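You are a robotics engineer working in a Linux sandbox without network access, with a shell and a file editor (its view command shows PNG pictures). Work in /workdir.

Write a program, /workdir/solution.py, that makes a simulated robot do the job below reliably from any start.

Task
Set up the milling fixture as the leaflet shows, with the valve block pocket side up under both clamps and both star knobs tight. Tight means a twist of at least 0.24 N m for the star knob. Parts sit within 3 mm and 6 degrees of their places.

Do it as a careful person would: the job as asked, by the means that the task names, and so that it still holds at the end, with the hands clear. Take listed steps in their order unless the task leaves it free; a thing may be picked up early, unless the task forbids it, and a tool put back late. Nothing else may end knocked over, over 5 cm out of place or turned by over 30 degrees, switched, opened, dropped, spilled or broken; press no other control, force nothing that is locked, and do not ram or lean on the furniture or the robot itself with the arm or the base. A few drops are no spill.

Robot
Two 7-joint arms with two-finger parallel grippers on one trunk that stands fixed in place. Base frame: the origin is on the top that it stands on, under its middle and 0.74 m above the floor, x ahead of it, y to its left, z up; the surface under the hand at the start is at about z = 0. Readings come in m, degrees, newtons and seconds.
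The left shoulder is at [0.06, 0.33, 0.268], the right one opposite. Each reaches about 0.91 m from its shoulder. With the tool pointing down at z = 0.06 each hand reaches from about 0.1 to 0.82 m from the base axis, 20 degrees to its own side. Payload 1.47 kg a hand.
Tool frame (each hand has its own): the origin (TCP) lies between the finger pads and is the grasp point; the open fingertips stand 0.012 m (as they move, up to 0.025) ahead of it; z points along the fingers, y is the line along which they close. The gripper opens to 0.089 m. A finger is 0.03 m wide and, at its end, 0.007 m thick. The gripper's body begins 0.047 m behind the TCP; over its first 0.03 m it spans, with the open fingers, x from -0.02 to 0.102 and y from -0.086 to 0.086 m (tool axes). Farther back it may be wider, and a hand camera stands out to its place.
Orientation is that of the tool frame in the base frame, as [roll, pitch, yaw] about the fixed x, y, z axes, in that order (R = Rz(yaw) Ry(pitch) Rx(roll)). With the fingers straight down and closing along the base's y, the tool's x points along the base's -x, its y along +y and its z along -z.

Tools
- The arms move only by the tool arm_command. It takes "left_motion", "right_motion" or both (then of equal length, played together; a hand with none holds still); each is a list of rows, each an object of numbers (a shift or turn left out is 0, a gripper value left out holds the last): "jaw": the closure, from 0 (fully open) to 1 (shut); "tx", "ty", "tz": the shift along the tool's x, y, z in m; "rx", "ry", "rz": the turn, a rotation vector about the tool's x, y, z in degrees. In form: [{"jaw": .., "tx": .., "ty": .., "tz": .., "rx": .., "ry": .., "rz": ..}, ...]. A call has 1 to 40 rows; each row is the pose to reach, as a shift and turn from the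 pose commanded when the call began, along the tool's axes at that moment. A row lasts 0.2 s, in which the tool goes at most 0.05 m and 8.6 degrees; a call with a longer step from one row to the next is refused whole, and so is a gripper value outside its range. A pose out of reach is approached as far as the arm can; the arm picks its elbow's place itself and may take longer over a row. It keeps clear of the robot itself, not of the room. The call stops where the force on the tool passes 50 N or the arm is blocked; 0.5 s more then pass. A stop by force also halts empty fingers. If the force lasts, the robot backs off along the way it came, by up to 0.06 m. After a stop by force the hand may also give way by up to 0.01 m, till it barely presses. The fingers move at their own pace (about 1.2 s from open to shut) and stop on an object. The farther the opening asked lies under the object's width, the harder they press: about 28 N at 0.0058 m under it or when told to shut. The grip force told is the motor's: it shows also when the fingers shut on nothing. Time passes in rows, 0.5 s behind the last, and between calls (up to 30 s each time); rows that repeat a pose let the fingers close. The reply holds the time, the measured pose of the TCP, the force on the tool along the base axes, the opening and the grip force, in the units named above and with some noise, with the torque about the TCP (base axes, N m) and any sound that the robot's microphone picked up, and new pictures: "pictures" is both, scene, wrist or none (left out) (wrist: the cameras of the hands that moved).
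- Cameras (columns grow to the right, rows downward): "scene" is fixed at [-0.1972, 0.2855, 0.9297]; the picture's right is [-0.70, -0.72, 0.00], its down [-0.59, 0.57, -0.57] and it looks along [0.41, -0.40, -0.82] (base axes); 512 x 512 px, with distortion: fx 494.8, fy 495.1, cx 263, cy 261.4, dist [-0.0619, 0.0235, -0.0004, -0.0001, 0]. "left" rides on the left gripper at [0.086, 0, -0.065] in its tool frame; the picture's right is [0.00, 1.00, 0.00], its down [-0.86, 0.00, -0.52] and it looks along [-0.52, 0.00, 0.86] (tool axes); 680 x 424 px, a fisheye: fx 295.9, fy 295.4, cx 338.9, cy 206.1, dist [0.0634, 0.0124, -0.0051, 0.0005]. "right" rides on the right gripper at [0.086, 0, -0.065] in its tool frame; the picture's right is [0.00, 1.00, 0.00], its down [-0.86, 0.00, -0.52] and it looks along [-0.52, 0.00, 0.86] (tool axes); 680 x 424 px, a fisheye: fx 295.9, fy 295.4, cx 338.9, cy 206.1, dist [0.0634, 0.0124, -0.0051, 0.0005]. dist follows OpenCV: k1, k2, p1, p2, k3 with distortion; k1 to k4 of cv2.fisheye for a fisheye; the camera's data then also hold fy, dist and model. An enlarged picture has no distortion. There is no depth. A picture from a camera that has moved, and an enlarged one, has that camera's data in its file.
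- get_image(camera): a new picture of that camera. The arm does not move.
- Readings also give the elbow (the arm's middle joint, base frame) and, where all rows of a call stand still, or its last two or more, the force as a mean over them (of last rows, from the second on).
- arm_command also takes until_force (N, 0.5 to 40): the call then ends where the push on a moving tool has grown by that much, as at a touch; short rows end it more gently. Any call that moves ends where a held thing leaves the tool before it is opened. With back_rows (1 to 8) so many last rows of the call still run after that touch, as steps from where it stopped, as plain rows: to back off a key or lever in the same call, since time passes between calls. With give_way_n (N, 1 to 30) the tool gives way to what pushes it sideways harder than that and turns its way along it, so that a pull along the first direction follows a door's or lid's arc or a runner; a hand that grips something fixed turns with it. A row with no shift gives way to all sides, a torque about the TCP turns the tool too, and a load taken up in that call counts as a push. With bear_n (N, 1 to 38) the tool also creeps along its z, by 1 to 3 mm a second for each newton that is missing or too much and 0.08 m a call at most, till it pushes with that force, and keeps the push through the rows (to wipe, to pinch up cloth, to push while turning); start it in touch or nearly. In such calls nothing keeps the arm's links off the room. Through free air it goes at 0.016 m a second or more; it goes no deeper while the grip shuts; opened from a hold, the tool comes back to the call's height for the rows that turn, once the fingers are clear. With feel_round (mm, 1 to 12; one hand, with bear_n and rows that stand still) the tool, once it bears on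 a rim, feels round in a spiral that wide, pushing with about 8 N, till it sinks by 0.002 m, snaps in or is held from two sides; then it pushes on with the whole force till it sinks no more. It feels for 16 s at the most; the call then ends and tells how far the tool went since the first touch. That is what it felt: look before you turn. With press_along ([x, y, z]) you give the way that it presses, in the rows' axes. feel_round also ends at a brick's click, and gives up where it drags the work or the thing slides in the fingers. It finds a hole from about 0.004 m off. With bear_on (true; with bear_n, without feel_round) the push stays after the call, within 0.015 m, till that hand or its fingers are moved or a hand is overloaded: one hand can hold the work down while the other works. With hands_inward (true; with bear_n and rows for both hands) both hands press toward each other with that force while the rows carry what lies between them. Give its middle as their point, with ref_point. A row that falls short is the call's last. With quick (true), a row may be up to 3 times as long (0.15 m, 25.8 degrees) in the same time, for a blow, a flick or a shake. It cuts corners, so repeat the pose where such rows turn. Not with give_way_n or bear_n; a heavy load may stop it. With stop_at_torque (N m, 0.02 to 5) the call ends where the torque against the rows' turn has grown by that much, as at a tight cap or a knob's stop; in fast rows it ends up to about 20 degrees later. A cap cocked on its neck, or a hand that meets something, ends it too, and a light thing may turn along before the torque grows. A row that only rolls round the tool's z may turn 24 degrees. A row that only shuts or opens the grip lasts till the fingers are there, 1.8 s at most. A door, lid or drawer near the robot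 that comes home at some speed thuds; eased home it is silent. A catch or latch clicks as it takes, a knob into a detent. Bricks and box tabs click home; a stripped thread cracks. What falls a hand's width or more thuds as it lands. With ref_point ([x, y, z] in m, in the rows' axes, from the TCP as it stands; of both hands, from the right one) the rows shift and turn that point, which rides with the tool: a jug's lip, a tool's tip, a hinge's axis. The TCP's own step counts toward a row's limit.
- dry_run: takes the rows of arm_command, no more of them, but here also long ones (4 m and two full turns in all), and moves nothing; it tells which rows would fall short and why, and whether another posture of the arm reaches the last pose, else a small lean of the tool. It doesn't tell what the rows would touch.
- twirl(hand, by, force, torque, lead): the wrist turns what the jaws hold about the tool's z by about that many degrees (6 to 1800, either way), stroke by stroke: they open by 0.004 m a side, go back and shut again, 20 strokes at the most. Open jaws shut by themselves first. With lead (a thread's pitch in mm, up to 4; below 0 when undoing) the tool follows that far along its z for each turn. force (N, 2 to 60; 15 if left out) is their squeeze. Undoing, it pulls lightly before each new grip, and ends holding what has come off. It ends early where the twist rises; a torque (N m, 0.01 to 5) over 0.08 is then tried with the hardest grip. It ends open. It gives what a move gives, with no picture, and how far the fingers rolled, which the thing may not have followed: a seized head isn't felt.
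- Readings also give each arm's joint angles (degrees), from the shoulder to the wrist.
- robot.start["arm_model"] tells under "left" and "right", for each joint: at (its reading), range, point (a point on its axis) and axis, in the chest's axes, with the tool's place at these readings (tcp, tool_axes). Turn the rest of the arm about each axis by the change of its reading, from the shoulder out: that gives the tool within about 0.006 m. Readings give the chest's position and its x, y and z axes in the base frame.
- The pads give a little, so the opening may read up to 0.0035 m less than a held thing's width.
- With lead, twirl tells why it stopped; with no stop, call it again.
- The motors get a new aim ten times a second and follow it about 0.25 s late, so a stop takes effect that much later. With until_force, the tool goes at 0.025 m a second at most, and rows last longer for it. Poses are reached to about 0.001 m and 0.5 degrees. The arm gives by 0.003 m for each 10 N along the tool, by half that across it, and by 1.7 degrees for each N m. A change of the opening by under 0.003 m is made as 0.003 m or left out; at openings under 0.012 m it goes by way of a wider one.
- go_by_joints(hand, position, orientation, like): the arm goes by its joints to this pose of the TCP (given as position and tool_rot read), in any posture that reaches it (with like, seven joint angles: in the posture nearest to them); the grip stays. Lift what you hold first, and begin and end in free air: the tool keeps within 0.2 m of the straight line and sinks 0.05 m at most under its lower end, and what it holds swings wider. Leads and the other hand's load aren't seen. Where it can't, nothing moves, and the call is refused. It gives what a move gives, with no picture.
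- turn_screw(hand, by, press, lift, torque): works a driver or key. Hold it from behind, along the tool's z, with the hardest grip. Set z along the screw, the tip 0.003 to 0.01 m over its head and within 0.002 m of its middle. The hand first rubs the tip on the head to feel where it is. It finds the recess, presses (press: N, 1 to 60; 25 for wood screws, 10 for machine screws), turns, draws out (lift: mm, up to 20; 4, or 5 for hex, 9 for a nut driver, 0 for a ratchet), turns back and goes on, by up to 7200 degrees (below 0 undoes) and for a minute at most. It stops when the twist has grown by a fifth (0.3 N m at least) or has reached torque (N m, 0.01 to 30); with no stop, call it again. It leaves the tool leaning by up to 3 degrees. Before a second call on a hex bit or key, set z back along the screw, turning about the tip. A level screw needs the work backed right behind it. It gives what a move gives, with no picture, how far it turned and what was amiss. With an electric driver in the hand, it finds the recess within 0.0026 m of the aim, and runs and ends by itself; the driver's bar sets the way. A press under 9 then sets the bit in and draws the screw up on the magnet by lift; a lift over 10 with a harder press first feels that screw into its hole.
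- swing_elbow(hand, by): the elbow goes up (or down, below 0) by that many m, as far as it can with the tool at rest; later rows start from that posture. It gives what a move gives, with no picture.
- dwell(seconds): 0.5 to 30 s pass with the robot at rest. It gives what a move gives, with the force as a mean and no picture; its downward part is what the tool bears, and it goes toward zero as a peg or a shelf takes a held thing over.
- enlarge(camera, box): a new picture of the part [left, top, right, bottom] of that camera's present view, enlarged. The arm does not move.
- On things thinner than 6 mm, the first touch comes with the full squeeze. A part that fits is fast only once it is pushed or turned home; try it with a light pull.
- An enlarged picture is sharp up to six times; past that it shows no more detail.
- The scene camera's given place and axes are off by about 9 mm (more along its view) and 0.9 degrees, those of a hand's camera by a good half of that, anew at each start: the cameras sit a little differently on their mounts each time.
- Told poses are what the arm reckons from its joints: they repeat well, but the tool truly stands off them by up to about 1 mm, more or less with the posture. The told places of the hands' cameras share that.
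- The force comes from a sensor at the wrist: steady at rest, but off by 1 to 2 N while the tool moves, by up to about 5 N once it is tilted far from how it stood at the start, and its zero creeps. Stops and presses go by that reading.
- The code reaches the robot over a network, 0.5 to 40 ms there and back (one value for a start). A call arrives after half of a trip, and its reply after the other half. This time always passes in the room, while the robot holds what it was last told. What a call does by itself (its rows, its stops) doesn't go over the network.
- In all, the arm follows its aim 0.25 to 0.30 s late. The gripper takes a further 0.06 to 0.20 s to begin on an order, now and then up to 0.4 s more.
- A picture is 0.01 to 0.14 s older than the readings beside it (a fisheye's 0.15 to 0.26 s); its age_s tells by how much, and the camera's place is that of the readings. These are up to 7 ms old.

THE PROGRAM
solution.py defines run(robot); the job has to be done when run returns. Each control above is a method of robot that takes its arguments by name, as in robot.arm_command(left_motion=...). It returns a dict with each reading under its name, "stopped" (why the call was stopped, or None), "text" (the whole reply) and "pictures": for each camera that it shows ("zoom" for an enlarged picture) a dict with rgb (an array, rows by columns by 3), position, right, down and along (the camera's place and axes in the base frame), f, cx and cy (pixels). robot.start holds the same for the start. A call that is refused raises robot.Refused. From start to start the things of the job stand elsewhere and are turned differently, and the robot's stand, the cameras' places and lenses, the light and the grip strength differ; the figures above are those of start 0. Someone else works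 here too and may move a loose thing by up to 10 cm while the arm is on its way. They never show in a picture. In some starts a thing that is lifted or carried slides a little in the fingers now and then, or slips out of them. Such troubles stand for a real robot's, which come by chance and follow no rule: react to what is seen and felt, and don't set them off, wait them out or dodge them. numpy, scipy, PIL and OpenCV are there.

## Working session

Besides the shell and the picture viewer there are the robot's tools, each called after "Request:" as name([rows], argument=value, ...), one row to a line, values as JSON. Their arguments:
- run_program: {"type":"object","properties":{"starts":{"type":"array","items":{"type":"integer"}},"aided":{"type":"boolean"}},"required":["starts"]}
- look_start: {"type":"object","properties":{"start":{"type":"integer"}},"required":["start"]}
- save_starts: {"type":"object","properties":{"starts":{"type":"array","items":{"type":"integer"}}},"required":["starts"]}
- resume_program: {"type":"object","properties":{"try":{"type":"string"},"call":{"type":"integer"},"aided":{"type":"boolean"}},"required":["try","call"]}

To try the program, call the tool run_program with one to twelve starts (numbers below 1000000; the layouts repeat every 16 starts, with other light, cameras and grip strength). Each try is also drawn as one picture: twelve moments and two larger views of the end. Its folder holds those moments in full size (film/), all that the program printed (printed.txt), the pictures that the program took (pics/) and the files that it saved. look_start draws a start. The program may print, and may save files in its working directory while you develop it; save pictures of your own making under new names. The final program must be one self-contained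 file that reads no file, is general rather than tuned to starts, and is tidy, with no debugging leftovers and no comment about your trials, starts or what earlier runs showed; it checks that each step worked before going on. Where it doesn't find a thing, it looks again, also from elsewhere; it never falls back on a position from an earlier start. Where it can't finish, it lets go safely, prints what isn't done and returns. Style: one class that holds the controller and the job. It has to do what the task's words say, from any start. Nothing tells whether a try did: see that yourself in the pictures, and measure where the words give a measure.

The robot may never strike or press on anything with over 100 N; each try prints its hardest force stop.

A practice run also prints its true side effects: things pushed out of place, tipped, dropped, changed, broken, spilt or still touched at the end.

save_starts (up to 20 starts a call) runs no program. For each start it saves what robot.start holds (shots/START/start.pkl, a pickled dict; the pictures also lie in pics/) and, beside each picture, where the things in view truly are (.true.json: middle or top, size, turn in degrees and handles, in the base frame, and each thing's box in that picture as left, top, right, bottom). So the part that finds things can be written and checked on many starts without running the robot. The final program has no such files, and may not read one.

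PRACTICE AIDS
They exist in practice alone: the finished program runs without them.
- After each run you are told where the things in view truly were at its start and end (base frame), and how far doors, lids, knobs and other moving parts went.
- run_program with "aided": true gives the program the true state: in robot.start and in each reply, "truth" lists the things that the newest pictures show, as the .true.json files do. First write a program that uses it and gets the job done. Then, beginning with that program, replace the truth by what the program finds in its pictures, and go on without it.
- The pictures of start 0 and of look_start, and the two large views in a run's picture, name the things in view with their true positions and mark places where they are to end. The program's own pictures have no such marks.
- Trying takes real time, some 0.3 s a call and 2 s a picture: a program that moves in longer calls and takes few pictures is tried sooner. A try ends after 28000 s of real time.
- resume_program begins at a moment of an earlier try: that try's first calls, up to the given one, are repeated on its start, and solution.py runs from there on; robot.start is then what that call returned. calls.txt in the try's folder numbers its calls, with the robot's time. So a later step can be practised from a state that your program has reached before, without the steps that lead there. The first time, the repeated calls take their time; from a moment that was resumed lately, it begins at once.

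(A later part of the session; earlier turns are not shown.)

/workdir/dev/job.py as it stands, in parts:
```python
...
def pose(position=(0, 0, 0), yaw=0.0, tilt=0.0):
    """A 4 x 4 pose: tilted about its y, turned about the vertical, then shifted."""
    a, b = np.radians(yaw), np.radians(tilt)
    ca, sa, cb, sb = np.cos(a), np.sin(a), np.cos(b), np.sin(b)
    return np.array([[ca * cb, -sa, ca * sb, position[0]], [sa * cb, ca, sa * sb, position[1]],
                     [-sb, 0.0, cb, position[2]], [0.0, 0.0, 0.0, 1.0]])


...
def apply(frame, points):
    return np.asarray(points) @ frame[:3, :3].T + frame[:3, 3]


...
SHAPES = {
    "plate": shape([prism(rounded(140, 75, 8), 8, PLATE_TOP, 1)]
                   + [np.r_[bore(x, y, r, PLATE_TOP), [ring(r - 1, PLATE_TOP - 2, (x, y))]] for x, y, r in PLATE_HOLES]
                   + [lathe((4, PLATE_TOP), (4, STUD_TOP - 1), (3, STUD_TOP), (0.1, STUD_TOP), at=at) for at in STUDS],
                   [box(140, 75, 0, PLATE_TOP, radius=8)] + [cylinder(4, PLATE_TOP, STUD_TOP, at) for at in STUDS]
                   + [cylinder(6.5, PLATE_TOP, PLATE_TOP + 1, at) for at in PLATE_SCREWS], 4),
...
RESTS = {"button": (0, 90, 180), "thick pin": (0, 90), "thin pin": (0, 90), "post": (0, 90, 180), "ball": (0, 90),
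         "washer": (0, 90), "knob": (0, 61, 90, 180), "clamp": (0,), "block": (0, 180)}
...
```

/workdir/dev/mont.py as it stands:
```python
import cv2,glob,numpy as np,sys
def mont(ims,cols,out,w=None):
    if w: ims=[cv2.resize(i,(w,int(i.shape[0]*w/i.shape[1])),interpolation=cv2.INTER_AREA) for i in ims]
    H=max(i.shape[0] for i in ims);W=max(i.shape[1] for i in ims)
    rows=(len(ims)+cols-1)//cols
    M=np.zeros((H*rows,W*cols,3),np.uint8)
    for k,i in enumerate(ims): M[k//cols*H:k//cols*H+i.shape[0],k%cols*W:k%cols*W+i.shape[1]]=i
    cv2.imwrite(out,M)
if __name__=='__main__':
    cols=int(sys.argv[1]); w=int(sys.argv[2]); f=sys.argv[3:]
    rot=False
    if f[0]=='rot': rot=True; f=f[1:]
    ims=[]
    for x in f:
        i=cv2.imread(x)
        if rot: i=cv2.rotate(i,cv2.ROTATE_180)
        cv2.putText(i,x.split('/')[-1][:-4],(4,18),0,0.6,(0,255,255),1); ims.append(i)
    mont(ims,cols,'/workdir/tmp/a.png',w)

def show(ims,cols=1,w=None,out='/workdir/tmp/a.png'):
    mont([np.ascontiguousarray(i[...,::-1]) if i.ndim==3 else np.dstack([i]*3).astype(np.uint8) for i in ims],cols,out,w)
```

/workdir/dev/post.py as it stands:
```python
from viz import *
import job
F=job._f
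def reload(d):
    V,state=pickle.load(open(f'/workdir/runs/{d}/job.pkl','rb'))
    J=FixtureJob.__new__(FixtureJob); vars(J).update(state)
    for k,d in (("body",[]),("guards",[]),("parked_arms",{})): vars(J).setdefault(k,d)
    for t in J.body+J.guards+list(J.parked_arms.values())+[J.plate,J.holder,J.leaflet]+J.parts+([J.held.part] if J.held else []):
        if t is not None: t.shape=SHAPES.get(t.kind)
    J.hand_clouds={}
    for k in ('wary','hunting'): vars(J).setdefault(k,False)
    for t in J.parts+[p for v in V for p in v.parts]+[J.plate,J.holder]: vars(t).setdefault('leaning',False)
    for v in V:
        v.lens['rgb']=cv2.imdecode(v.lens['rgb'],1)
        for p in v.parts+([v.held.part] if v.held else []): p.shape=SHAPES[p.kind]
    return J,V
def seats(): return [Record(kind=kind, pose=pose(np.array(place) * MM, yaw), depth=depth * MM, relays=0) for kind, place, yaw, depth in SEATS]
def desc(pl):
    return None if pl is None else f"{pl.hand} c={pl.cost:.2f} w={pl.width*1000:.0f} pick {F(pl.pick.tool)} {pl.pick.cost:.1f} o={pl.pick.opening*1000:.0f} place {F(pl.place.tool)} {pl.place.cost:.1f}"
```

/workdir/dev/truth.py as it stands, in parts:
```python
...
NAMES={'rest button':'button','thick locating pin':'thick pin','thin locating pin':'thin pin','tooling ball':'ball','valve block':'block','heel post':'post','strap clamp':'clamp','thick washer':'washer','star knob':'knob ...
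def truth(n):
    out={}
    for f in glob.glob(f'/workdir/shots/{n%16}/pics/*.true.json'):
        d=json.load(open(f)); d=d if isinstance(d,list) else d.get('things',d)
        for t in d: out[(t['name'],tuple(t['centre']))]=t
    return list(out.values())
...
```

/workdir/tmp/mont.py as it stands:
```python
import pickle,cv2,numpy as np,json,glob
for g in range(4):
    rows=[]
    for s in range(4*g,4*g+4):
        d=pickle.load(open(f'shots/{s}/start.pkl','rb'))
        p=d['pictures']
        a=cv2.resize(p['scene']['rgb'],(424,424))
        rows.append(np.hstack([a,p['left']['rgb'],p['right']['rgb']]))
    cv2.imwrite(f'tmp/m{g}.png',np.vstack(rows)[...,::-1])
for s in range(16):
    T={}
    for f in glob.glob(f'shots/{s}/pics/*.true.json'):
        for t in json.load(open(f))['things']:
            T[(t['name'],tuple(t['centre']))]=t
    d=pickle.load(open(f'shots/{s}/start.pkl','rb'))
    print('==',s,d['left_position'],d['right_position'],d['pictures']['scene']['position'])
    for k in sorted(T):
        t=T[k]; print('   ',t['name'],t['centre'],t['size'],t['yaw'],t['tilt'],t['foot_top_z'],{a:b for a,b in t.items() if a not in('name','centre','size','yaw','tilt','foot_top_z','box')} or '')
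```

Request:
run_program(starts=[76,46,52,53,54,55,56,57,58,59,63,64])

```text
start 76: the program ran to its end; ended at 1830 s after 876 calls; force stops 0; side effects: none; picture: runs/033_start76/film.png
truly, at the start (base frame, m): rest button middle [0.247, -0.578, 0.013], turned 8.0 degrees; rest button middle [0.406, -0.416, 0.013], turned -6.0 degrees; rest button middle [0.17, -0.302, 0.013], turned 30.0 degrees; thick locating pin middle [0.124, -0.461, 0.023], turned -48.0 degrees; thin locating pin middle [0.293, -0.393, 0.029], turned -95.0 degrees; tooling ball middle [0.347, -0.561, 0.027], turned 152.0 degrees; valve block middle [0.075, 0.149, 0.012], turned 90.0 degrees; heel post middle [0.325, -0.308, 0.01], turned 87.0 degrees; strap clamp middle [0.418, -0.097, 0.006], turned -23.0 degrees; thick washer middle [0.355, -0.346, 0.032], turned -95.0 degrees; heel post middle [0.402, -0.545, 0.01], turned 56.0 degrees; strap clamp middle [0.126, 0.014, 0.006], turned 40.0 degrees; thick washer middle [0.351, -0.398, 0.032], turned -95.0 degrees; star knob middle [0.591, 0.075, 0.014], turned -9.0 degrees; star knob middle [0.31, 0.091, 0.014], turned -89.0 degrees
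truly, at the end (base frame, m): rest button middle [0.28, -0.204, 0.029], turned 147.0 degrees; rest button middle [0.298, -0.096, 0.03], turned -5.0 degrees; rest button middle [0.262, -0.096, 0.03], turned -40.0 degrees; thick locating pin middle [0.268, -0.126, 0.039], turned -29.0 degrees; thin locating pin middle [0.268, -0.176, 0.039], turned -52.0 degrees; tooling ball middle [0.336, -0.15, 0.044], turned -168.0 degrees; valve block middle [0.28, -0.151, 0.054], turned -90.0 degrees; heel post middle [0.28, -0.266, 0.045], turned -52.0 degrees; strap clamp middle [0.28, -0.06, 0.072], turned 90.0 degrees; thick washer middle [0.28, -0.066, 0.081], turned -118.0 degrees; heel post middle [0.28, -0.034, 0.045], turned 16.0 degrees; strap clamp middle [0.28, -0.24, 0.072], turned -90.0 degrees; thick washer middle [0.28, -0.234, 0.081], turned -59.0 degrees; star knob middle [0.28, -0.234, 0.098], turned 153.0 degrees; star knob middle [0.28, -0.066, 0.098], turned -147.0 degrees
The fixture is set up and both knobs are tight.
seated 15 views 143 cpu 467 MB 383 {'SLIPPED': 2, 'RELAY': 5, 'NOT THERE': 3, 'NOT OUT': 1, 'NO ROUTE': 1, 'REFUSED': 2, 'STOP J': 1, 'SOUND': 1, ' feel [': 6, 'NUDGE': 1, 'FREE': 3, 'in hand again': 7}

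start 46: the program ran to its end; ended at 1526 s after 772 calls; force stops 0; side effects: none; picture: runs/033_start46/film.png
truly, at the start (base frame, m): rest button middle [0.297, -0.01, 0.008], turned -179.0 degrees; rest button middle [0.157, -0.17, 0.013], turned -164.0 degrees; rest button middle [0.194, -0.068, 0.013], turned 115.0 degrees; thick locating pin middle [0.392, -0.01, 0.023], turned 15.0 degrees; thin locating pin middle [0.295, -0.114, 0.029], turned -90.0 degrees; tooling ball middle [0.4, 0.03, 0.027], turned -141.0 degrees; valve block middle [0.206, 0.402, 0.012], turned 166.0 degrees; heel post middle [0.221, -0.271, 0.01], turned 175.0 degrees; strap clamp middle [0.552, 0.503, 0.006], turned 145.0 degrees; thick washer middle [0.353, -0.062, 0.032], turned -90.0 degrees; heel post middle [0.401, -0.086, 0.028], turned 2.0 degrees; strap clamp middle [0.376, 0.233, 0.006], turned -84.0 degrees; thick washer middle [0.353, -0.114, 0.032], turned -90.0 degrees; star knob middle [0.063, 0.161, 0.014], turned 87.0 degrees; star knob middle [0.359, 0.372, 0.014], turned 96.0 degrees; leaflet middle [0.539, 0.211, 0.133], turned -86.0 degrees
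truly, at the end (base frame, m): rest button middle [0.28, 0.096, 0.029], turned 71.0 degrees; rest button middle [0.298, 0.204, 0.029], turned 176.0 degrees; rest button middle [0.262, 0.204, 0.03], turned -174.0 degrees; thick locating pin middle [0.268, 0.174, 0.039], turned -136.0 degrees; thin locating pin middle [0.268, 0.124, 0.039], turned -21.0 degrees; tooling ball middle [0.336, 0.15, 0.044], turned 160.0 degrees; valve block middle [0.28, 0.15, 0.054], turned -90.0 degrees; heel post middle [0.28, 0.034, 0.045], turned 3.0 degrees; strap clamp middle [0.28, 0.06, 0.072], turned -90.0 degrees; thick washer middle [0.28, 0.233, 0.081], turned -60.0 degrees; heel post middle [0.28, 0.266, 0.045], turned 91.0 degrees; strap clamp middle [0.28, 0.24, 0.072], turned 90.0 degrees; thick washer middle [0.28, 0.066, 0.081], turned -80.0 degrees; star knob middle [0.28, 0.066, 0.098], turned 89.0 degrees; star knob middle [0.28, 0.234, 0.098], turned -45.0 degrees
The fixture is set up and both knobs are tight.
seated 15 views 111 cpu 216 MB 373 {'SLIPPED': 3, 'RELAY': 4, ' feel [': 2, 'in hand again': 3}

start 52: the program ran to its end; ended at 1173 s after 596 calls; force stops 0; side effects: none; picture: runs/033_start52/film.png
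truly, at the start (base frame, m): rest button middle [0.378, -0.23, 0.013], turned -10.0 degrees; rest button middle [0.433, -0.518, 0.013], turned -74.0 degrees; rest button middle [0.089, -0.453, 0.013], turned 151.0 degrees; thick locating pin middle [0.061, -0.531, 0.006], turned -82.0 degrees; thin locating pin middle [0.173, -0.532, 0.029], turned -97.0 degrees; tooling ball middle [0.255, -0.64, 0.027], turned -75.0 degrees; valve block middle [0.158, 0.043, 0.012], turned -175.0 degrees; heel post middle [0.066, -0.624, 0.028], turned 121.0 degrees; strap clamp middle [0.239, -0.039, 0.006], turned 18.0 degrees; thick washer middle [0.238, -0.488, 0.032], turned -97.0 degrees; heel post middle [0.175, -0.324, 0.028], turned 95.0 degrees; strap clamp middle [0.249, 0.151, 0.006], turned -85.0 degrees; thick washer middle [0.231, -0.54, 0.032], turned -97.0 degrees; star knob middle [0.353, 0.019, 0.014], turned -145.0 degrees; star knob middle [0.38, -0.283, 0.014], turned -98.0 degrees; fixture parts holder middle [0.17, -0.558, 0.017], turned -97.0 degrees
truly, at the end (base frame, m): rest button middle [0.262, -0.196, 0.03], turned 50.0 degrees; rest button middle [0.28, -0.304, 0.029], turned 75.0 degrees; rest button middle [0.298, -0.196, 0.03], turned 120.0 degrees; thin locating pin middle [0.268, -0.276, 0.039], turned 7.0 degrees; tooling ball middle [0.336, -0.25, 0.044], turned -55.0 degrees; valve block middle [0.28, -0.251, 0.054], turned -90.0 degrees; heel post middle [0.28, -0.366, 0.045], turned -133.0 degrees; strap clamp middle [0.28, -0.161, 0.072], turned 90.0 degrees; thick washer middle [0.28, -0.167, 0.081], turned -10.0 degrees; heel post middle [0.28, -0.134, 0.045], turned -158.0 degrees; strap clamp middle [0.28, -0.34, 0.072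], turned -90.0 degrees; thick washer middle [0.279, -0.334, 0.081], turned -50.0 degrees; star knob middle [0.28, -0.334, 0.098], turned -155.0 degrees; star knob middle [0.28, -0.166, 0.098], turned -26.0 degrees
The fixture is set up and both knobs are tight.
seated 15 views 91 cpu 145 MB 392 {'RELAY': 1, ' feel [': 4, 'in hand again': 4}

start 53: the program ran to its end; ended at 1384 s after 663 calls; force stops 0; side effects: none; picture: runs/033_start53/film.png
truly, at the start (base frame, m): rest button middle [0.268, -0.28, 0.013], turned 156.0 degrees; rest button middle [0.179, 0.21, 0.013], turned 17.0 degrees; rest button middle [0.208, -0.274, 0.013], turned -140.0 degrees; thick locating pin middle [0.123, -0.039, 0.023], turned 100.0 degrees; thin locating pin middle [0.295, -0.114, 0.029], turned -90.0 degrees; tooling ball middle [0.149, 0.044, 0.027], turned -25.0 degrees; valve block middle [0.178, 0.526, 0.012], turned 34.0 degrees; heel post middle [0.171, 0.118, 0.028], turned 69.0 degrees; strap clamp middle [0.374, 0.332, 0.006], turned -168.0 degrees; thick washer middle [0.353, -0.062, 0.032], turned -90.0 degrees; heel post middle [0.396, -0.023, 0.028], turned -90.0 degrees; strap clamp middle [0.266, 0.345, 0.006], turned -46.0 degrees; thick washer middle [0.353, -0.114, 0.032], turned -90.0 degrees; star knob middle [0.531, 0.466, 0.014], turned -69.0 degrees; star knob middle [0.409, 0.209, 0.014], turned 149.0 degrees; fixture parts holder middle [0.295, -0.14, 0.017], turned -90.0 degrees
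truly, at the end (base frame, m): rest button middle [0.28, 0.096, 0.029], turned -81.0 degrees; rest button middle [0.262, 0.204, 0.03], turned -112.0 degrees; rest button middle [0.298, 0.204, 0.029], turned 110.0 degrees; thick locating pin middle [0.268, 0.174, 0.039], turned 110.0 degrees; thin locating pin middle [0.268, 0.124, 0.039], turned -110.0 degrees; tooling ball middle [0.336, 0.15, 0.044], turned 16.0 degrees; valve block middle [0.28, 0.15, 0.054], turned -90.0 degrees; heel post middle [0.28, 0.266, 0.045], turned 128.0 degrees; strap clamp middle [0.28, 0.06, 0.072], turned -90.0 degrees; thick washer middle [0.28, 0.234, 0.081], turned -60.0 degrees; heel post middle [0.28, 0.034, 0.045], turned -41.0 degrees; strap clamp middle [0.28, 0.239, 0.072], turned 90.0 degrees; thick washer middle [0.28, 0.066, 0.081], turned -80.0 degrees; star knob middle [0.28, 0.066, 0.098], turned 160.0 degrees; star knob middle [0.28, 0.234, 0.098], turned 169.0 degrees
The fixture is set up and both knobs are tight.
seated 15 views 101 cpu 162 MB 374 {'RELAY': 2, 'NOT THERE': 2, ' feel [': 5, 'in hand again': 2}

start 54: the program ran to its end; ended at 1314 s after 641 calls; force stops 0; side effects: none; picture: runs/033_start54/film.png
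truly, at the start (base frame, m): rest button middle [0.165, -0.155, 0.013], turned 161.0 degrees; rest button middle [0.379, -0.457, 0.013], turned 3.0 degrees; rest button middle [0.175, -0.282, 0.013], turned -47.0 degrees; thick locating pin middle [0.406, 0.018, 0.023], turned -164.0 degrees; thin locating pin middle [0.381, -0.315, 0.029], turned -100.0 degrees; tooling ball middle [0.277, -0.373, 0.027], turned 90.0 degrees; valve block middle [0.116, 0.171, 0.012], turned 118.0 degrees; heel post middle [0.146, -0.208, 0.028], turned -164.0 degrees; strap clamp middle [0.296, 0.401, 0.006], turned -3.0 degrees; thick washer middle [0.448, -0.274, 0.032], turned -100.0 degrees; heel post middle [0.366, -0.188, 0.028], turned 32.0 degrees; strap clamp middle [0.397, -0.074, 0.006], turned 70.0 degrees; thick washer middle [0.439, -0.325, 0.032], turned -100.0 degrees; star knob middle [0.32, 0.114, 0.014], turned -81.0 degrees; star knob middle [0.353, 0.23, 0.014], turned -168.0 degrees; leaflet middle [0.574, 0.048, 0.133], turned -87.0 degrees
truly, at the end (base frame, m): rest button middle [0.262, 0.004, 0.03], turned 119.0 degrees; rest button middle [0.28, -0.104, 0.029], turned -168.0 degrees; rest button middle [0.298, 0.004, 0.03], turned -147.0 degrees; thick locating pin middle [0.268, -0.026, 0.039], turned -132.0 degrees; thin locating pin middle [0.268, -0.076, 0.039], turned 9.0 degrees; tooling ball middle [0.336, -0.05, 0.044], turned 100.0 degrees; valve block middle [0.28, -0.051, 0.054], turned -90.0 degrees; heel post middle [0.28, -0.166, 0.045], turned 78.0 degrees; strap clamp middle [0.28, -0.14, 0.072], turned -90.0 degrees; thick washer middle [0.28, 0.033, 0.081], turned -50.0 degrees; heel post middle [0.28, 0.066, 0.045], turned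 133.0 degrees; strap clamp middle [0.28, 0.04, 0.072], turned 90.0 degrees; thick washer middle [0.28, -0.134, 0.081], turned -60.0 degrees; star knob middle [0.28, 0.034, 0.098], turned -151.0 degrees; star knob middle [0.28, -0.134, 0.098], turned 142.0 degrees
The fixture is set up and both knobs are tight.
seated 15 views 103 cpu 154 MB 388 {'RELAY': 1, ' feel [': 7, 'in hand again': 4}

start 55: the program ran to its end; ended at 1704 s after 893 calls; force stops 0; side effects: none; picture: runs/033_start55/film.png
truly, at the start (base frame, m): rest button middle [0.466, -0.346, 0.013], turned -46.0 degrees; rest button middle [0.186, -0.623, 0.013], turned 85.0 degrees; rest button middle [0.171, -0.325, 0.013], turned 179.0 degrees; thick locating pin middle [0.113, -0.568, 0.023], turned -118.0 degrees; thin locating pin middle [0.318, -0.495, 0.029], turned -81.0 degrees; tooling ball middle [0.362, -0.683, 0.027], turned 18.0 degrees; valve block middle [0.144, -0.007, 0.012], turned -41.0 degrees; heel post middle [0.136, -0.469, 0.028], turned 119.0 degrees; strap clamp middle [0.361, 0.187, 0.006], turned -22.0 degrees; thick washer middle [0.367, -0.435, 0.032], turned -81.0 degrees; heel post middle [0.326, -0.667, 0.01], turned -7.0 degrees; strap clamp middle [0.149, -0.242, 0.006], turned 93.0 degrees; thick washer middle [0.375, -0.486, 0.032], turned -81.0 degrees; star knob middle [0.305, -0.089, 0.014], turned -131.0 degrees; star knob middle [0.158, -0.16, 0.014], turned 94.0 degrees; leaflet middle [0.595, -0.301, 0.133], turned -89.0 degrees
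truly, at the end (base frame, m): rest button middle [0.298, -0.196, 0.03], turned 10.0 degrees; rest button middle [0.28, -0.304, 0.029], turned -31.0 degrees; rest button middle [0.262, -0.196, 0.03], turned -107.0 degrees; thick locating pin middle [0.268, -0.226, 0.039], turned -56.0 degrees; thin locating pin middle [0.268, -0.276, 0.039], turned -21.0 degrees; tooling ball middle [0.336, -0.25, 0.044], turned 175.0 degrees; valve block middle [0.28, -0.25, 0.054], turned -90.0 degrees; heel post middle [0.28, -0.134, 0.045], turned -101.0 degrees; strap clamp middle [0.28, -0.34, 0.072], turned -90.0 degrees; thick washer middle [0.28, -0.166, 0.081], turned -20.0 degrees; heel post middle [0.28, -0.366, 0.045], turned 163.0 degrees; strap clamp middle [0.28, -0.161, 0.072], turned 90.0 degrees; thick washer middle [0.28, -0.334, 0.081], turned -50.0 degrees; star knob middle [0.28, -0.166, 0.098], turned 41.0 degrees; star knob middle [0.28, -0.334, 0.098], turned -152.0 degrees
The fixture is set up and both knobs are tight.
seated 15 views 140 cpu 244 MB 405 {'SLIPPED': 2, 'RELAY': 7, 'NO ROUTE': 1, 'STOP J': 1, ' feel [': 4, 'FREE': 1, 'in hand again': 5}

start 56: the program ran to its end; ended at 1210 s after 580 calls; force stops 0; side effects: none; picture: runs/033_start56/film.png
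truly, at the start (base frame, m): rest button middle [0.455, -0.308, 0.013], turned 39.0 degrees; rest button middle [0.413, -0.367, 0.013], turned -160.0 degrees; rest button middle [0.181, -0.409, 0.013], turned -72.0 degrees; thick locating pin middle [0.405, -0.162, 0.023], turned 5.0 degrees; thin locating pin middle [0.295, -0.314, 0.029], turned -90.0 degrees; tooling ball middle [0.417, -0.288, 0.027], turned 17.0 degrees; valve block middle [0.166, 0.182, 0.012], turned 179.0 degrees; heel post middle [0.459, -0.117, 0.028], turned 90.0 degrees; strap clamp middle [0.414, 0.236, 0.006], turned 91.0 degrees; thick washer middle [0.353, -0.262, 0.032], turned -90.0 degrees; heel post middle [0.431, -0.225, 0.028], turned -138.0 degrees; strap clamp middle [0.325, 0.169, 0.006], turned 14.0 degrees; thick washer middle [0.353, -0.314, 0.032], turned -90.0 degrees; star knob middle [0.429, 0.039, 0.014], turned 23.0 degrees; star knob middle [0.237, 0.319, 0.014], turned 117.0 degrees; leaflet middle [0.598, 0.008, 0.133], turned -86.0 degrees
truly, at the end (base frame, m): rest button middle [0.262, 0.004, 0.03], turned 129.0 degrees; rest button middle [0.298, 0.004, 0.029], turned -169.0 degrees; rest button middle [0.28, -0.104, 0.029], turned 48.0 degrees; thick locating pin middle [0.268, -0.026, 0.039], turned 15.0 degrees; thin locating pin middle [0.268, -0.076, 0.039], turned -91.0 degrees; tooling ball middle [0.336, -0.05, 0.044], turned 7.0 degrees; valve block middle [0.28, -0.05, 0.054], turned -90.0 degrees; heel post middle [0.28, 0.066, 0.045], turned 120.0 degrees; strap clamp middle [0.28, -0.14, 0.072], turned -90.0 degrees; thick washer middle [0.28, 0.034, 0.081], turned -80.0 degrees; heel post middle [0.28, -0.166, 0.045], turned -147.0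 degrees; strap clamp middle [0.28, 0.04, 0.072], turned 90.0 degrees; thick washer middle [0.28, -0.134, 0.081], turned -80.0 degrees; star knob middle [0.28, 0.034, 0.098], turned -10.0 degrees; star knob middle [0.28, -0.134, 0.098], turned -157.0 degrees
The fixture is set up and both knobs are tight.
seated 15 views 92 cpu 135 MB 381 {'RELAY': 1, ' feel [': 4, 'in hand again': 2}

start 57: the program ran to its end; ended at 1194 s after 577 calls; force stops 0; side effects: none; picture: runs/033_start57/film.png
truly, at the start (base frame, m): rest button middle [0.144, 0.057, 0.013], turned 45.0 degrees; rest button middle [0.135, -0.217, 0.013], turned 113.0 degrees; rest button middle [0.435, -0.211, 0.013], turned 137.0 degrees; thick locating pin middle [0.431, -0.178, 0.023], turned 88.0 degrees; thin locating pin middle [0.28, -0.323, 0.029], turned -88.0 degrees; tooling ball middle [0.181, -0.262, 0.027], turned -107.0 degrees; valve block middle [0.244, 0.331, 0.012], turned -12.0 degrees; heel post middle [0.398, -0.294, 0.028], turned 10.0 degrees; strap clamp middle [0.242, 0.153, 0.006], turned -135.0 degrees; thick washer middle [0.336, -0.27, 0.032], turned -88.0 degrees; heel post middle [0.425, -0.356, 0.028], turned 162.0 degrees; strap clamp middle [0.419, 0.072, 0.006], turned 97.0 degrees; thick washer middle [0.338, -0.322, 0.032], turned -88.0 degrees; star knob middle [0.402, -0.07, 0.014], turned -71.0 degrees; star knob middle [0.388, 0.216, 0.014], turned -2.0 degrees; leaflet middle [0.586, 0.044, 0.133], turned -98.0 degrees
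truly, at the end (base frame, m): rest button middle [0.262, 0.004, 0.03], turned 46.0 degrees; rest button middle [0.28, -0.104, 0.029], turned 106.0 degrees; rest button middle [0.298, 0.004, 0.029], turned 167.0 degrees; thick locating pin middle [0.268, -0.026, 0.039], turned 138.0 degrees; thin locating pin middle [0.268, -0.076, 0.039], turned -90.0 degrees; tooling ball middle [0.336, -0.05, 0.044], turned -118.0 degrees; valve block middle [0.28, -0.05, 0.054], turned -90.0 degrees; heel post middle [0.28, 0.066, 0.045], turned 143.0 degrees; strap clamp middle [0.28, 0.04, 0.072], turned 90.0 degrees; thick washer middle [0.28, 0.034, 0.081], turned -70.0 degrees; heel post middle [0.28, -0.166, 0.045], turned -108.0 degrees; strap clamp middle [0.28, -0.14, 0.072], turned -90.0 degrees; thick washer middle [0.28, -0.133, 0.081], turned -80.0 degrees; star knob middle [0.28, 0.034, 0.098], turned -70.0 degrees; star knob middle [0.28, -0.134, 0.098], turned -113.0 degrees
The fixture is set up and both knobs are tight.
seated 15 views 95 cpu 148 MB 370 {'SLIPPED': 1, ' feel [': 3, 'in hand again': 2}

start 58: the program ran to its end; ended at 1238 s after 587 calls; force stops 0; side effects: none; picture: runs/033_start58/film.png
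truly, at the start (base frame, m): rest button middle [0.427, 0.211, 0.013], turned -21.0 degrees; rest button middle [0.163, 0.151, 0.013], turned 62.0 degrees; rest button middle [0.155, 0.1, 0.013], turned 10.0 degrees; thick locating pin middle [0.466, 0.223, 0.023], turned -80.0 degrees; thin locating pin middle [0.212, -0.03, 0.029], turned -90.0 degrees; tooling ball middle [0.446, -0.024, 0.027], turned -67.0 degrees; valve block middle [0.145, 0.533, 0.012], turned 45.0 degrees; heel post middle [0.4, 0.067, 0.028], turned 106.0 degrees; strap clamp middle [0.386, 0.501, 0.006], turned 16.0 degrees; thick washer middle [0.27, 0.022, 0.032], turned -90.0 degrees; heel post middle [0.221, -0.208, 0.028], turned -96.0 degrees; strap clamp middle [0.396, 0.598, 0.006], turned -72.0 degrees; thick washer middle [0.27, -0.03, 0.032], turned -90.0 degrees; star knob middle [0.424, 0.326, 0.014], turned -10.0 degrees; star knob middle [0.178, 0.331, 0.014], turned -103.0 degrees; leaflet middle [0.597, 0.183, 0.133], turned -91.0 degrees
truly, at the end (base frame, m): rest button middle [0.298, 0.304, 0.029], turned 38.0 degrees; rest button middle [0.262, 0.304, 0.03], turned 53.0 degrees; rest button middle [0.28, 0.196, 0.029], turned 20.0 degrees; thick locating pin middle [0.268, 0.274, 0.039], turned -151.0 degrees; thin locating pin middle [0.268, 0.224, 0.039], turned -99.0 degrees; tooling ball middle [0.336, 0.25, 0.044], turned -28.0 degrees; valve block middle [0.28, 0.25, 0.054], turned -90.0 degrees; heel post middle [0.28, 0.366, 0.045], turned 77.0 degrees; strap clamp middle [0.28, 0.34, 0.072], turned 89.0 degrees; thick washer middle [0.28, 0.334, 0.081], turned 170.0 degrees; heel post middle [0.28, 0.134, 0.045], turned -136.0 degrees; strap clamp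 middle [0.28, 0.16, 0.072], turned -90.0 degrees; thick washer middle [0.28, 0.166, 0.081], turned -81.0 degrees; star knob middle [0.28, 0.334, 0.098], turned -16.0 degrees; star knob middle [0.28, 0.166, 0.098], turned 179.0 degrees
The fixture is set up and both knobs are tight.
seated 15 views 93 cpu 141 MB 380 {' feel [': 7, 'in hand again': 2}

start 59: the program ran to its end; ended at 1322 s after 642 calls; force stops 0; side effects: none; picture: runs/033_start59/film.png
truly, at the start (base frame, m): rest button middle [0.405, -0.124, 0.013], turned -101.0 degrees; rest button middle [0.138, -0.405, 0.013], turned 95.0 degrees; rest button middle [0.354, -0.221, 0.013], turned -68.0 degrees; thick locating pin middle [0.147, -0.227, 0.023], turned 99.0 degrees; thin locating pin middle [0.289, -0.383, 0.029], turned -99.0 degrees; tooling ball middle [0.133, -0.139, 0.027], turned -176.0 degrees; valve block middle [0.139, 0.158, 0.012], turned 86.0 degrees; heel post middle [0.097, -0.421, 0.028], turned -101.0 degrees; strap clamp middle [0.109, -0.032, 0.006], turned -113.0 degrees; thick washer middle [0.355, -0.341, 0.032], turned -99.0 degrees; heel post middle [0.339, -0.271, 0.028], turned 176.0 degrees; strap clamp middle [0.253, 0.088, 0.006], turned -1.0 degrees; thick washer middle [0.347, -0.392, 0.032], turned -99.0 degrees; star knob middle [0.467, 0.244, 0.014], turned -151.0 degrees; star knob middle [0.38, 0.103, 0.014], turned 153.0 degrees; leaflet middle [0.541, -0.06, 0.133], turned -91.0 degrees
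truly, at the end (base frame, m): rest button middle [0.212, -0.046, 0.03], turned -175.0 degrees; rest button middle [0.23, -0.154, 0.029], turned -124.0 degrees; rest button middle [0.248, -0.046, 0.03], turned 2.0 degrees; thick locating pin middle [0.218, -0.076, 0.039], turned 47.0 degrees; thin locating pin middle [0.218, -0.126, 0.039], turned -160.0 degrees; tooling ball middle [0.286, -0.1, 0.044], turned 5.0 degrees; valve block middle [0.23, -0.1, 0.054], turned -90.0 degrees; heel post middle [0.23, -0.216, 0.045], turned -61.0 degrees; strap clamp middle [0.23, -0.19, 0.072], turned -90.0 degrees; thick washer middle [0.23, -0.017, 0.081], turned -40.0 degrees; heel post middle [0.23, 0.016, 0.045], turned -124.0 degrees; strap clamp middle [0.23, -0.01, 0.072], turned 90.0 degrees; thick washer middle [0.23, -0.184, 0.081], turned -50.0 degrees; star knob middle [0.23, -0.184, 0.098], turned 38.0 degrees; star knob middle [0.23, -0.016, 0.098], turned 103.0 degrees
The fixture is set up and both knobs are tight.
seated 15 views 105 cpu 181 MB 364 {' feel [': 5, 'in hand again': 3}

start 63: the program ran to its end; ended at 1319 s after 644 calls; force stops 0; side effects: none; picture: runs/033_start63/film.png
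truly, at the start (base frame, m): rest button middle [0.366, 0.004, 0.013], turned 31.0 degrees; rest button middle [0.139, -0.258, 0.013], turned -62.0 degrees; rest button middle [0.391, -0.408, 0.013], turned 179.0 degrees; thick locating pin middle [0.394, -0.267, 0.023], turned -143.0 degrees; thin locating pin middle [0.272, -0.287, 0.029], turned -83.0 degrees; tooling ball middle [0.163, -0.15, 0.027], turned -68.0 degrees; valve block middle [0.275, 0.22, 0.012], turned -94.0 degrees; heel post middle [0.432, -0.187, 0.028], turned -148.0 degrees; strap clamp middle [0.066, 0.194, 0.006], turned 126.0 degrees; thick washer middle [0.323, -0.229, 0.032], turned -83.0 degrees; heel post middle [0.373, -0.165, 0.028], turned 31.0 degrees; strap clamp middle [0.178, 0.117, 0.006], turned 172.0 degrees; thick washer middle [0.329, -0.28, 0.032], turned -83.0 degrees; star knob middle [0.359, 0.372, 0.014], turned 48.0 degrees; star knob middle [0.432, 0.248, 0.014], turned -142.0 degrees; leaflet middle [0.586, 0.035, 0.133], turned -93.0 degrees
truly, at the end (base frame, m): rest button middle [0.262, 0.004, 0.03], turned 93.0 degrees; rest button middle [0.298, 0.004, 0.029], turned -162.0 degrees; rest button middle [0.28, -0.104, 0.029], turned 46.0 degrees; thick locating pin middle [0.268, -0.026, 0.039], turned -162.0 degrees; thin locating pin middle [0.268, -0.076, 0.039], turned -81.0 degrees; tooling ball middle [0.336, -0.05, 0.044], turned 12.0 degrees; valve block middle [0.28, -0.051, 0.054], turned -90.0 degrees; heel post middle [0.28, -0.166, 0.045], turned 150.0 degrees; strap clamp middle [0.28, -0.14, 0.072], turned -90.0 degrees; thick washer middle [0.28, 0.034, 0.081], turned -70.0 degrees; heel post middle [0.28, 0.066, 0.045], turned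 112.0 degrees; strap clamp middle [0.28, 0.04, 0.072], turned 90.0 degrees; thick washer middle [0.28, -0.134, 0.081], turned -80.0 degrees; star knob middle [0.28, 0.034, 0.098], turned 163.0 degrees
The fixture is set up and both knobs are tight.
seated 15 views 103 cpu 171 MB 373 {'SLIPPED': 1, 'RELAY': 2, 'STOP J': 1, ' feel [': 4, 'in hand again': 5}

start 64: the program ran to its end; ended at 1570 s after 790 calls; force stops 0; side effects: none; picture: runs/033_start64/film.png
truly, at the start (base frame, m): rest button middle [0.334, -0.189, 0.013], turned 49.0 degrees; rest button middle [0.107, -0.552, 0.013], turned 30.0 degrees; rest button middle [0.407, -0.529, 0.013], turned -77.0 degrees; thick locating pin middle [0.124, -0.093, 0.023], turned -91.0 degrees; thin locating pin middle [0.336, -0.391, 0.029], turned -89.0 degrees; tooling ball middle [0.131, -0.21, 0.027], turned 47.0 degrees; valve block middle [0.196, 0.205, 0.012], turned -41.0 degrees; heel post middle [0.464, -0.465, 0.01], turned -105.0 degrees; strap clamp middle [0.344, 0.045, 0.006], turned -136.0 degrees; thick washer middle [0.393, -0.338, 0.032], turned -89.0 degrees; heel post middle [0.143, -0.401, 0.028], turned -108.0 degrees; strap clamp middle [0.36, 0.168, 0.006], turned 47.0 degrees; thick washer middle [0.394, -0.39, 0.032], turned -89.0 degrees; star knob middle [0.328, -0.055, 0.014], turned 31.0 degrees; star knob middle [0.161, 0.059, 0.014], turned -13.0 degrees; leaflet middle [0.554, -0.132, 0.133], turned -89.0 degrees
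truly, at the end (base frame, m): rest button middle [0.212, -0.096, 0.03], turned -70.0 degrees; rest button middle [0.23, -0.204, 0.029], turned -160.0 degrees; rest button middle [0.248, -0.096, 0.029], turned -18.0 degrees; thick locating pin middle [0.218, -0.126, 0.039], turned -61.0 degrees; thin locating pin middle [0.218, -0.176, 0.039], turned -28.0 degrees; tooling ball middle [0.286, -0.15, 0.044], turned 28.0 degrees; valve block middle [0.23, -0.15, 0.054], turned -90.0 degrees; heel post middle [0.23, -0.266, 0.045], turned 21.0 degrees; strap clamp middle [0.23, -0.06, 0.072], turned 90.0 degrees; thick washer middle [0.23, -0.066, 0.081], turned -1.0 degrees; heel post middle [0.23, -0.034, 0.045], turned 12.0 degrees; strap clamp middle [0.23, -0.24, 0.072], turned -90.0 degrees; thick washer middle [0.23, -0.234, 0.081], turned -50.0 degrees; star knob middle [0.23, -0.066, 0.098], turned -87.0 degrees; star knob middle [0.23, -0.234, 0.098], turned -29.0 degrees
The fixture is set up and both knobs are tight.
seated 15 views 126 cpu 197 MB 387 {'SLIPPED': 2, 'RELAY': 2, 'SOUND': 2, ' feel [': 6, 'in hand again': 5}
```

```bash
cd /workdir && cp -r src /tmp/src_033 && cat dev/truth.py && ls shots && cd dev && python3 - <<'E'
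from viz import *
for n in range(16):
    T=truth(n)
    o=[]
    for t in T:
        k=NAMES[t['name']]
        if k in('plate','holder','leaflet'): o.append(f"{k} {np.round(t['centre'][:2],3)} {t['yaw']:.0f}")
    print(n,len(T),' | '.join(o),'|| odd:',[(NAMES[t['name']],round(t['tilt'])) for t in T if NAMES[t['name']] in RESTS and t['tilt']>5])
E
```

```text
import json,glob,numpy as np
NAMES={'rest button':'button','thick locating pin':'thick pin','thin locating pin':'thin pin','tooling ball':'ball','valve block':'block','heel post':'post','strap clamp':'clamp','thick washer':'washer','star knob':'knob','fixture parts holder':'holder','leaflet':'leaflet'}
def truth(n):
    out={}
    for f in glob.glob(f'/workdir/shots/{n%16}/pics/*.true.json'):
        d=json.load(open(f)); d=d if isinstance(d,list) else d.get('things',d)
        for t in d: out[(t['name'],tuple(t['centre']))]=t
    return list(out.values())
if __name__=='__main__':
    import matplotlib; matplotlib.use('Agg')
0
1
10
11
12
13
14
15
2
3
4
5
6
7
8
9
0 16 holder [ 0.336 -0.417] -89 || odd: [('post', 90)]
1 16 leaflet [ 0.558 -0.064] -88 || odd: []
2 16 leaflet [0.589 0.036] -92 || odd: []
3 16 leaflet [0.537 0.307] -84 || odd: []
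4 16 holder [ 0.17  -0.558] -97 || odd: [('thick pin', 90)]
5 16 leaflet [0.609 0.116] -92 || odd: []
6 16 leaflet [0.574 0.047] -87 || odd: []
7 16 leaflet [ 0.595 -0.301] -89 || odd: [('button', 180), ('post', 90)]
8 16 leaflet [0.598 0.008] -86 || odd: []
9 16 leaflet [0.586 0.044] -98 || odd: []
10 16 leaflet [0.597 0.182] -91 || odd: []
11 16 leaflet [ 0.541 -0.06 ] -91 || odd: []
12 16 holder [ 0.291 -0.419] -95 || odd: [('post', 90), ('post', 90)]
13 16 leaflet [ 0.58  -0.158] -89 || odd: []
14 16 leaflet [0.539 0.211] -86 || odd: [('button', 90), ('post', 90)]
15 16 leaflet [0.586 0.035] -93 || odd: []
```

```bash
cd /workdir/dev && cat > t46.py <<'E'
from post import *
import glob
# first full parts list of each layout
L={}
for d in sorted(glob.glob('/workdir/runs/03[23]_start*')+glob.glob('/workdir/runs/029_start*')):
    n=int(d.split('start')[1])%16
    if n in L: continue
    J,V=reload(d.split('/')[-1])
    v=next(v for v in V if len(v.parts)==15)
    L[n]=dict(plate=J.plate.pose,holder=J.holder.pose,leaflet=J.leaflet.pose,parts=[(p.kind,p.pose,p.stowed) for p in v.parts],run=d.split('/')[-1])
pickle.dump(L,open('../tmp/layouts.pkl','wb'))
im=np.full((4*300,4*460,3),255,np.uint8)
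for n,l in sorted(L.items()):
    print(n,F(l['plate']),F(l['holder']),F(l['leaflet']))
    o=np.array([(n%4)*460+230,(n//4)*300+270])
    def P(p): return (o+np.c_[-p[:,1],-p[:,0]]*300).astype(np.int32)
    for k,f in [('plate',l['plate']),('holder',l['holder']),('leaflet',l['leaflet']),('mast',np.eye(4)),('column',pose((0.06,0.33,0))),('column',pose((0.06,-0.33,0)))]+[(k,f) for k,f,s in l['parts']]:
        cv2.polylines(im,[cv2.convexHull(P(apply(f,SHAPES[k].hull)))],True,{'knob':(0,0,255),'button':(0,160,255),'block':(255,0,0),'clamp':(0,0,0),'post':(0,150,0)}.get(k,(128,128,128)),1)
    cv2.putText(im,str(n),(o[0]-220,o[1]-240),0,0.7,(0,0,0),2)
cv2.imwrite('../tmp/a.png',im)
E
python3 t46.py
```

```text
0 <[ 230.6 -149.1   -0.1] yaw 90.0 z [-0.    -0.001  1.   ]> <[ 336.9 -415.8    0. ] yaw -89.5 z [-0.  0.  1.]> <[ 457.  -134.7   10. ] yaw 1.2 z [-0.864 -0.021  0.503]>
1 <[279.8 -48.9   0. ] yaw 90.3 z [-0.001 -0.     1.   ]> <[ 275.3 -357.9    0. ] yaw -88.0 z [-0.  0.  1.]> <[461.2 -68.    9.8] yaw 2.2 z [-0.864 -0.035  0.503]>
2 <[281.2  49.9  -0.2] yaw 89.9 z [ 0.001 -0.001  1.   ]> <[ 295.7 -239.6    0. ] yaw -90.0 z [ 0. -0.  1.]> <[492.7  38.5   8.7] yaw -1.7 z [-0.864  0.026  0.503]>
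3 <[229.4 300.7  -0.1] yaw 90.0 z [-0. -0.  1.]> <[313.5  17.2   0. ] yaw -87.1 z [0. 0. 1.]> <[444.6 296.9   7.2] yaw 6.1 z [-0.862 -0.099  0.496]>
4 <[ 279.1 -250.9   -0.2] yaw 90.0 z [0.001 0.    1.   ]> <[ 169.4 -558.5    0. ] yaw -97.4 z [0. 0. 1.]> <[ 453.1 -242.9    9.1] yaw -8.3 z [-0.859  0.133  0.494]>
5 <[279.5 150.6  -0.2] yaw 89.9 z [ 0. -0.  1.]> <[ 294.6 -139.3    0. ] yaw -90.1 z [-0.  0.  1.]> <[513.3 117.2   8.7] yaw -1.8 z [-0.864  0.03   0.502]>
6 <[280.1 -51.3   0.1] yaw 90.3 z [0. 0. 1.]> <[ 376.3 -341.4    0. ] yaw -99.9 z [0. 0. 1.]> <[478.   37.6   8.8] yaw 3.6 z [-0.865 -0.059  0.499]>
7 <[ 280.4 -250.9   -0.2] yaw 89.9 z [-0. -0.  1.]> <[ 322.6 -521.7    0. ] yaw -80.8 z [ 0. -0.  1.]> <[ 499.8 -304.     8.6] yaw 1.3 z [-0.863 -0.021  0.505]>
8 <[279.2 -48.9  -0. ] yaw 90.2 z [-0.001 -0.001  1.   ]> <[ 294.4 -338.8    0. ] yaw -89.8 z [-0.  0.  1.]> <[501.6   0.3   9.8] yaw 3.6 z [-0.864 -0.059  0.501]>
9 <[280.5 -48.4  -0.1] yaw 90.1 z [-0.    -0.001  1.   ]> <[ 280.6 -347.6   -0. ] yaw -88.1 z [-0. -0.  1.]> <[491.   59.3   9.3] yaw -7.7 z [-0.857  0.126  0.5  ]>
10 <[279.3 250.1  -0. ] yaw 89.9 z [-0.  0.  1.]> <[210.5 -55.7   0. ] yaw -90.2 z [0. 0. 1.]> <[502.8 183.2   8.2] yaw -0.7 z [-0.868  0.012  0.497]>
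11 <[229.3 -99.2  -0.1] yaw 90.1 z [ 0.001 -0.     1.   ]> <[ 285.2 -409.     0. ] yaw -99.6 z [-0.  0.  1.]> <[444.7 -60.4   8.9] yaw -1.0 z [-0.864  0.017  0.503]>
12 <[ 280.1 -149.7   -0.1] yaw 90.2 z [-0.003 -0.001  1.   ]> <[ 289.9 -417.2    0. ] yaw -94.5 z [0. 0. 1.]> <[ 500.5 -240.5    9.1] yaw 0.3 z [-0.865 -0.003  0.501]>
13 <[ 281.5 -150.    -0.2] yaw 90.0 z [-0.001 -0.003  1.   ]> <[ 303.4 -396.5    0. ] yaw -88.9 z [ 0. -0.  1.]> <[ 486.  -160.     9.1] yaw 1.1 z [-0.865 -0.017  0.501]>
14 <[279.5 151.3  -0. ] yaw 90.1 z [-0. -0.  1.]> <[ 294.9 -139.     0. ] yaw -89.9 z [-0.  0.  1.]> <[449.  206.2   5.6] yaw 3.8 z [-0.87 -0.06  0.49]>
15 <[279.1 -49.2  -0.2] yaw 90.1 z [0.001 0.001 1.   ]> <[ 273.7 -311.5    0. ] yaw -83.2 z [0. 0. 1.]> <[490.9  38.4   8.4] yaw -2.6 z [-0.867  0.042  0.497]>
```

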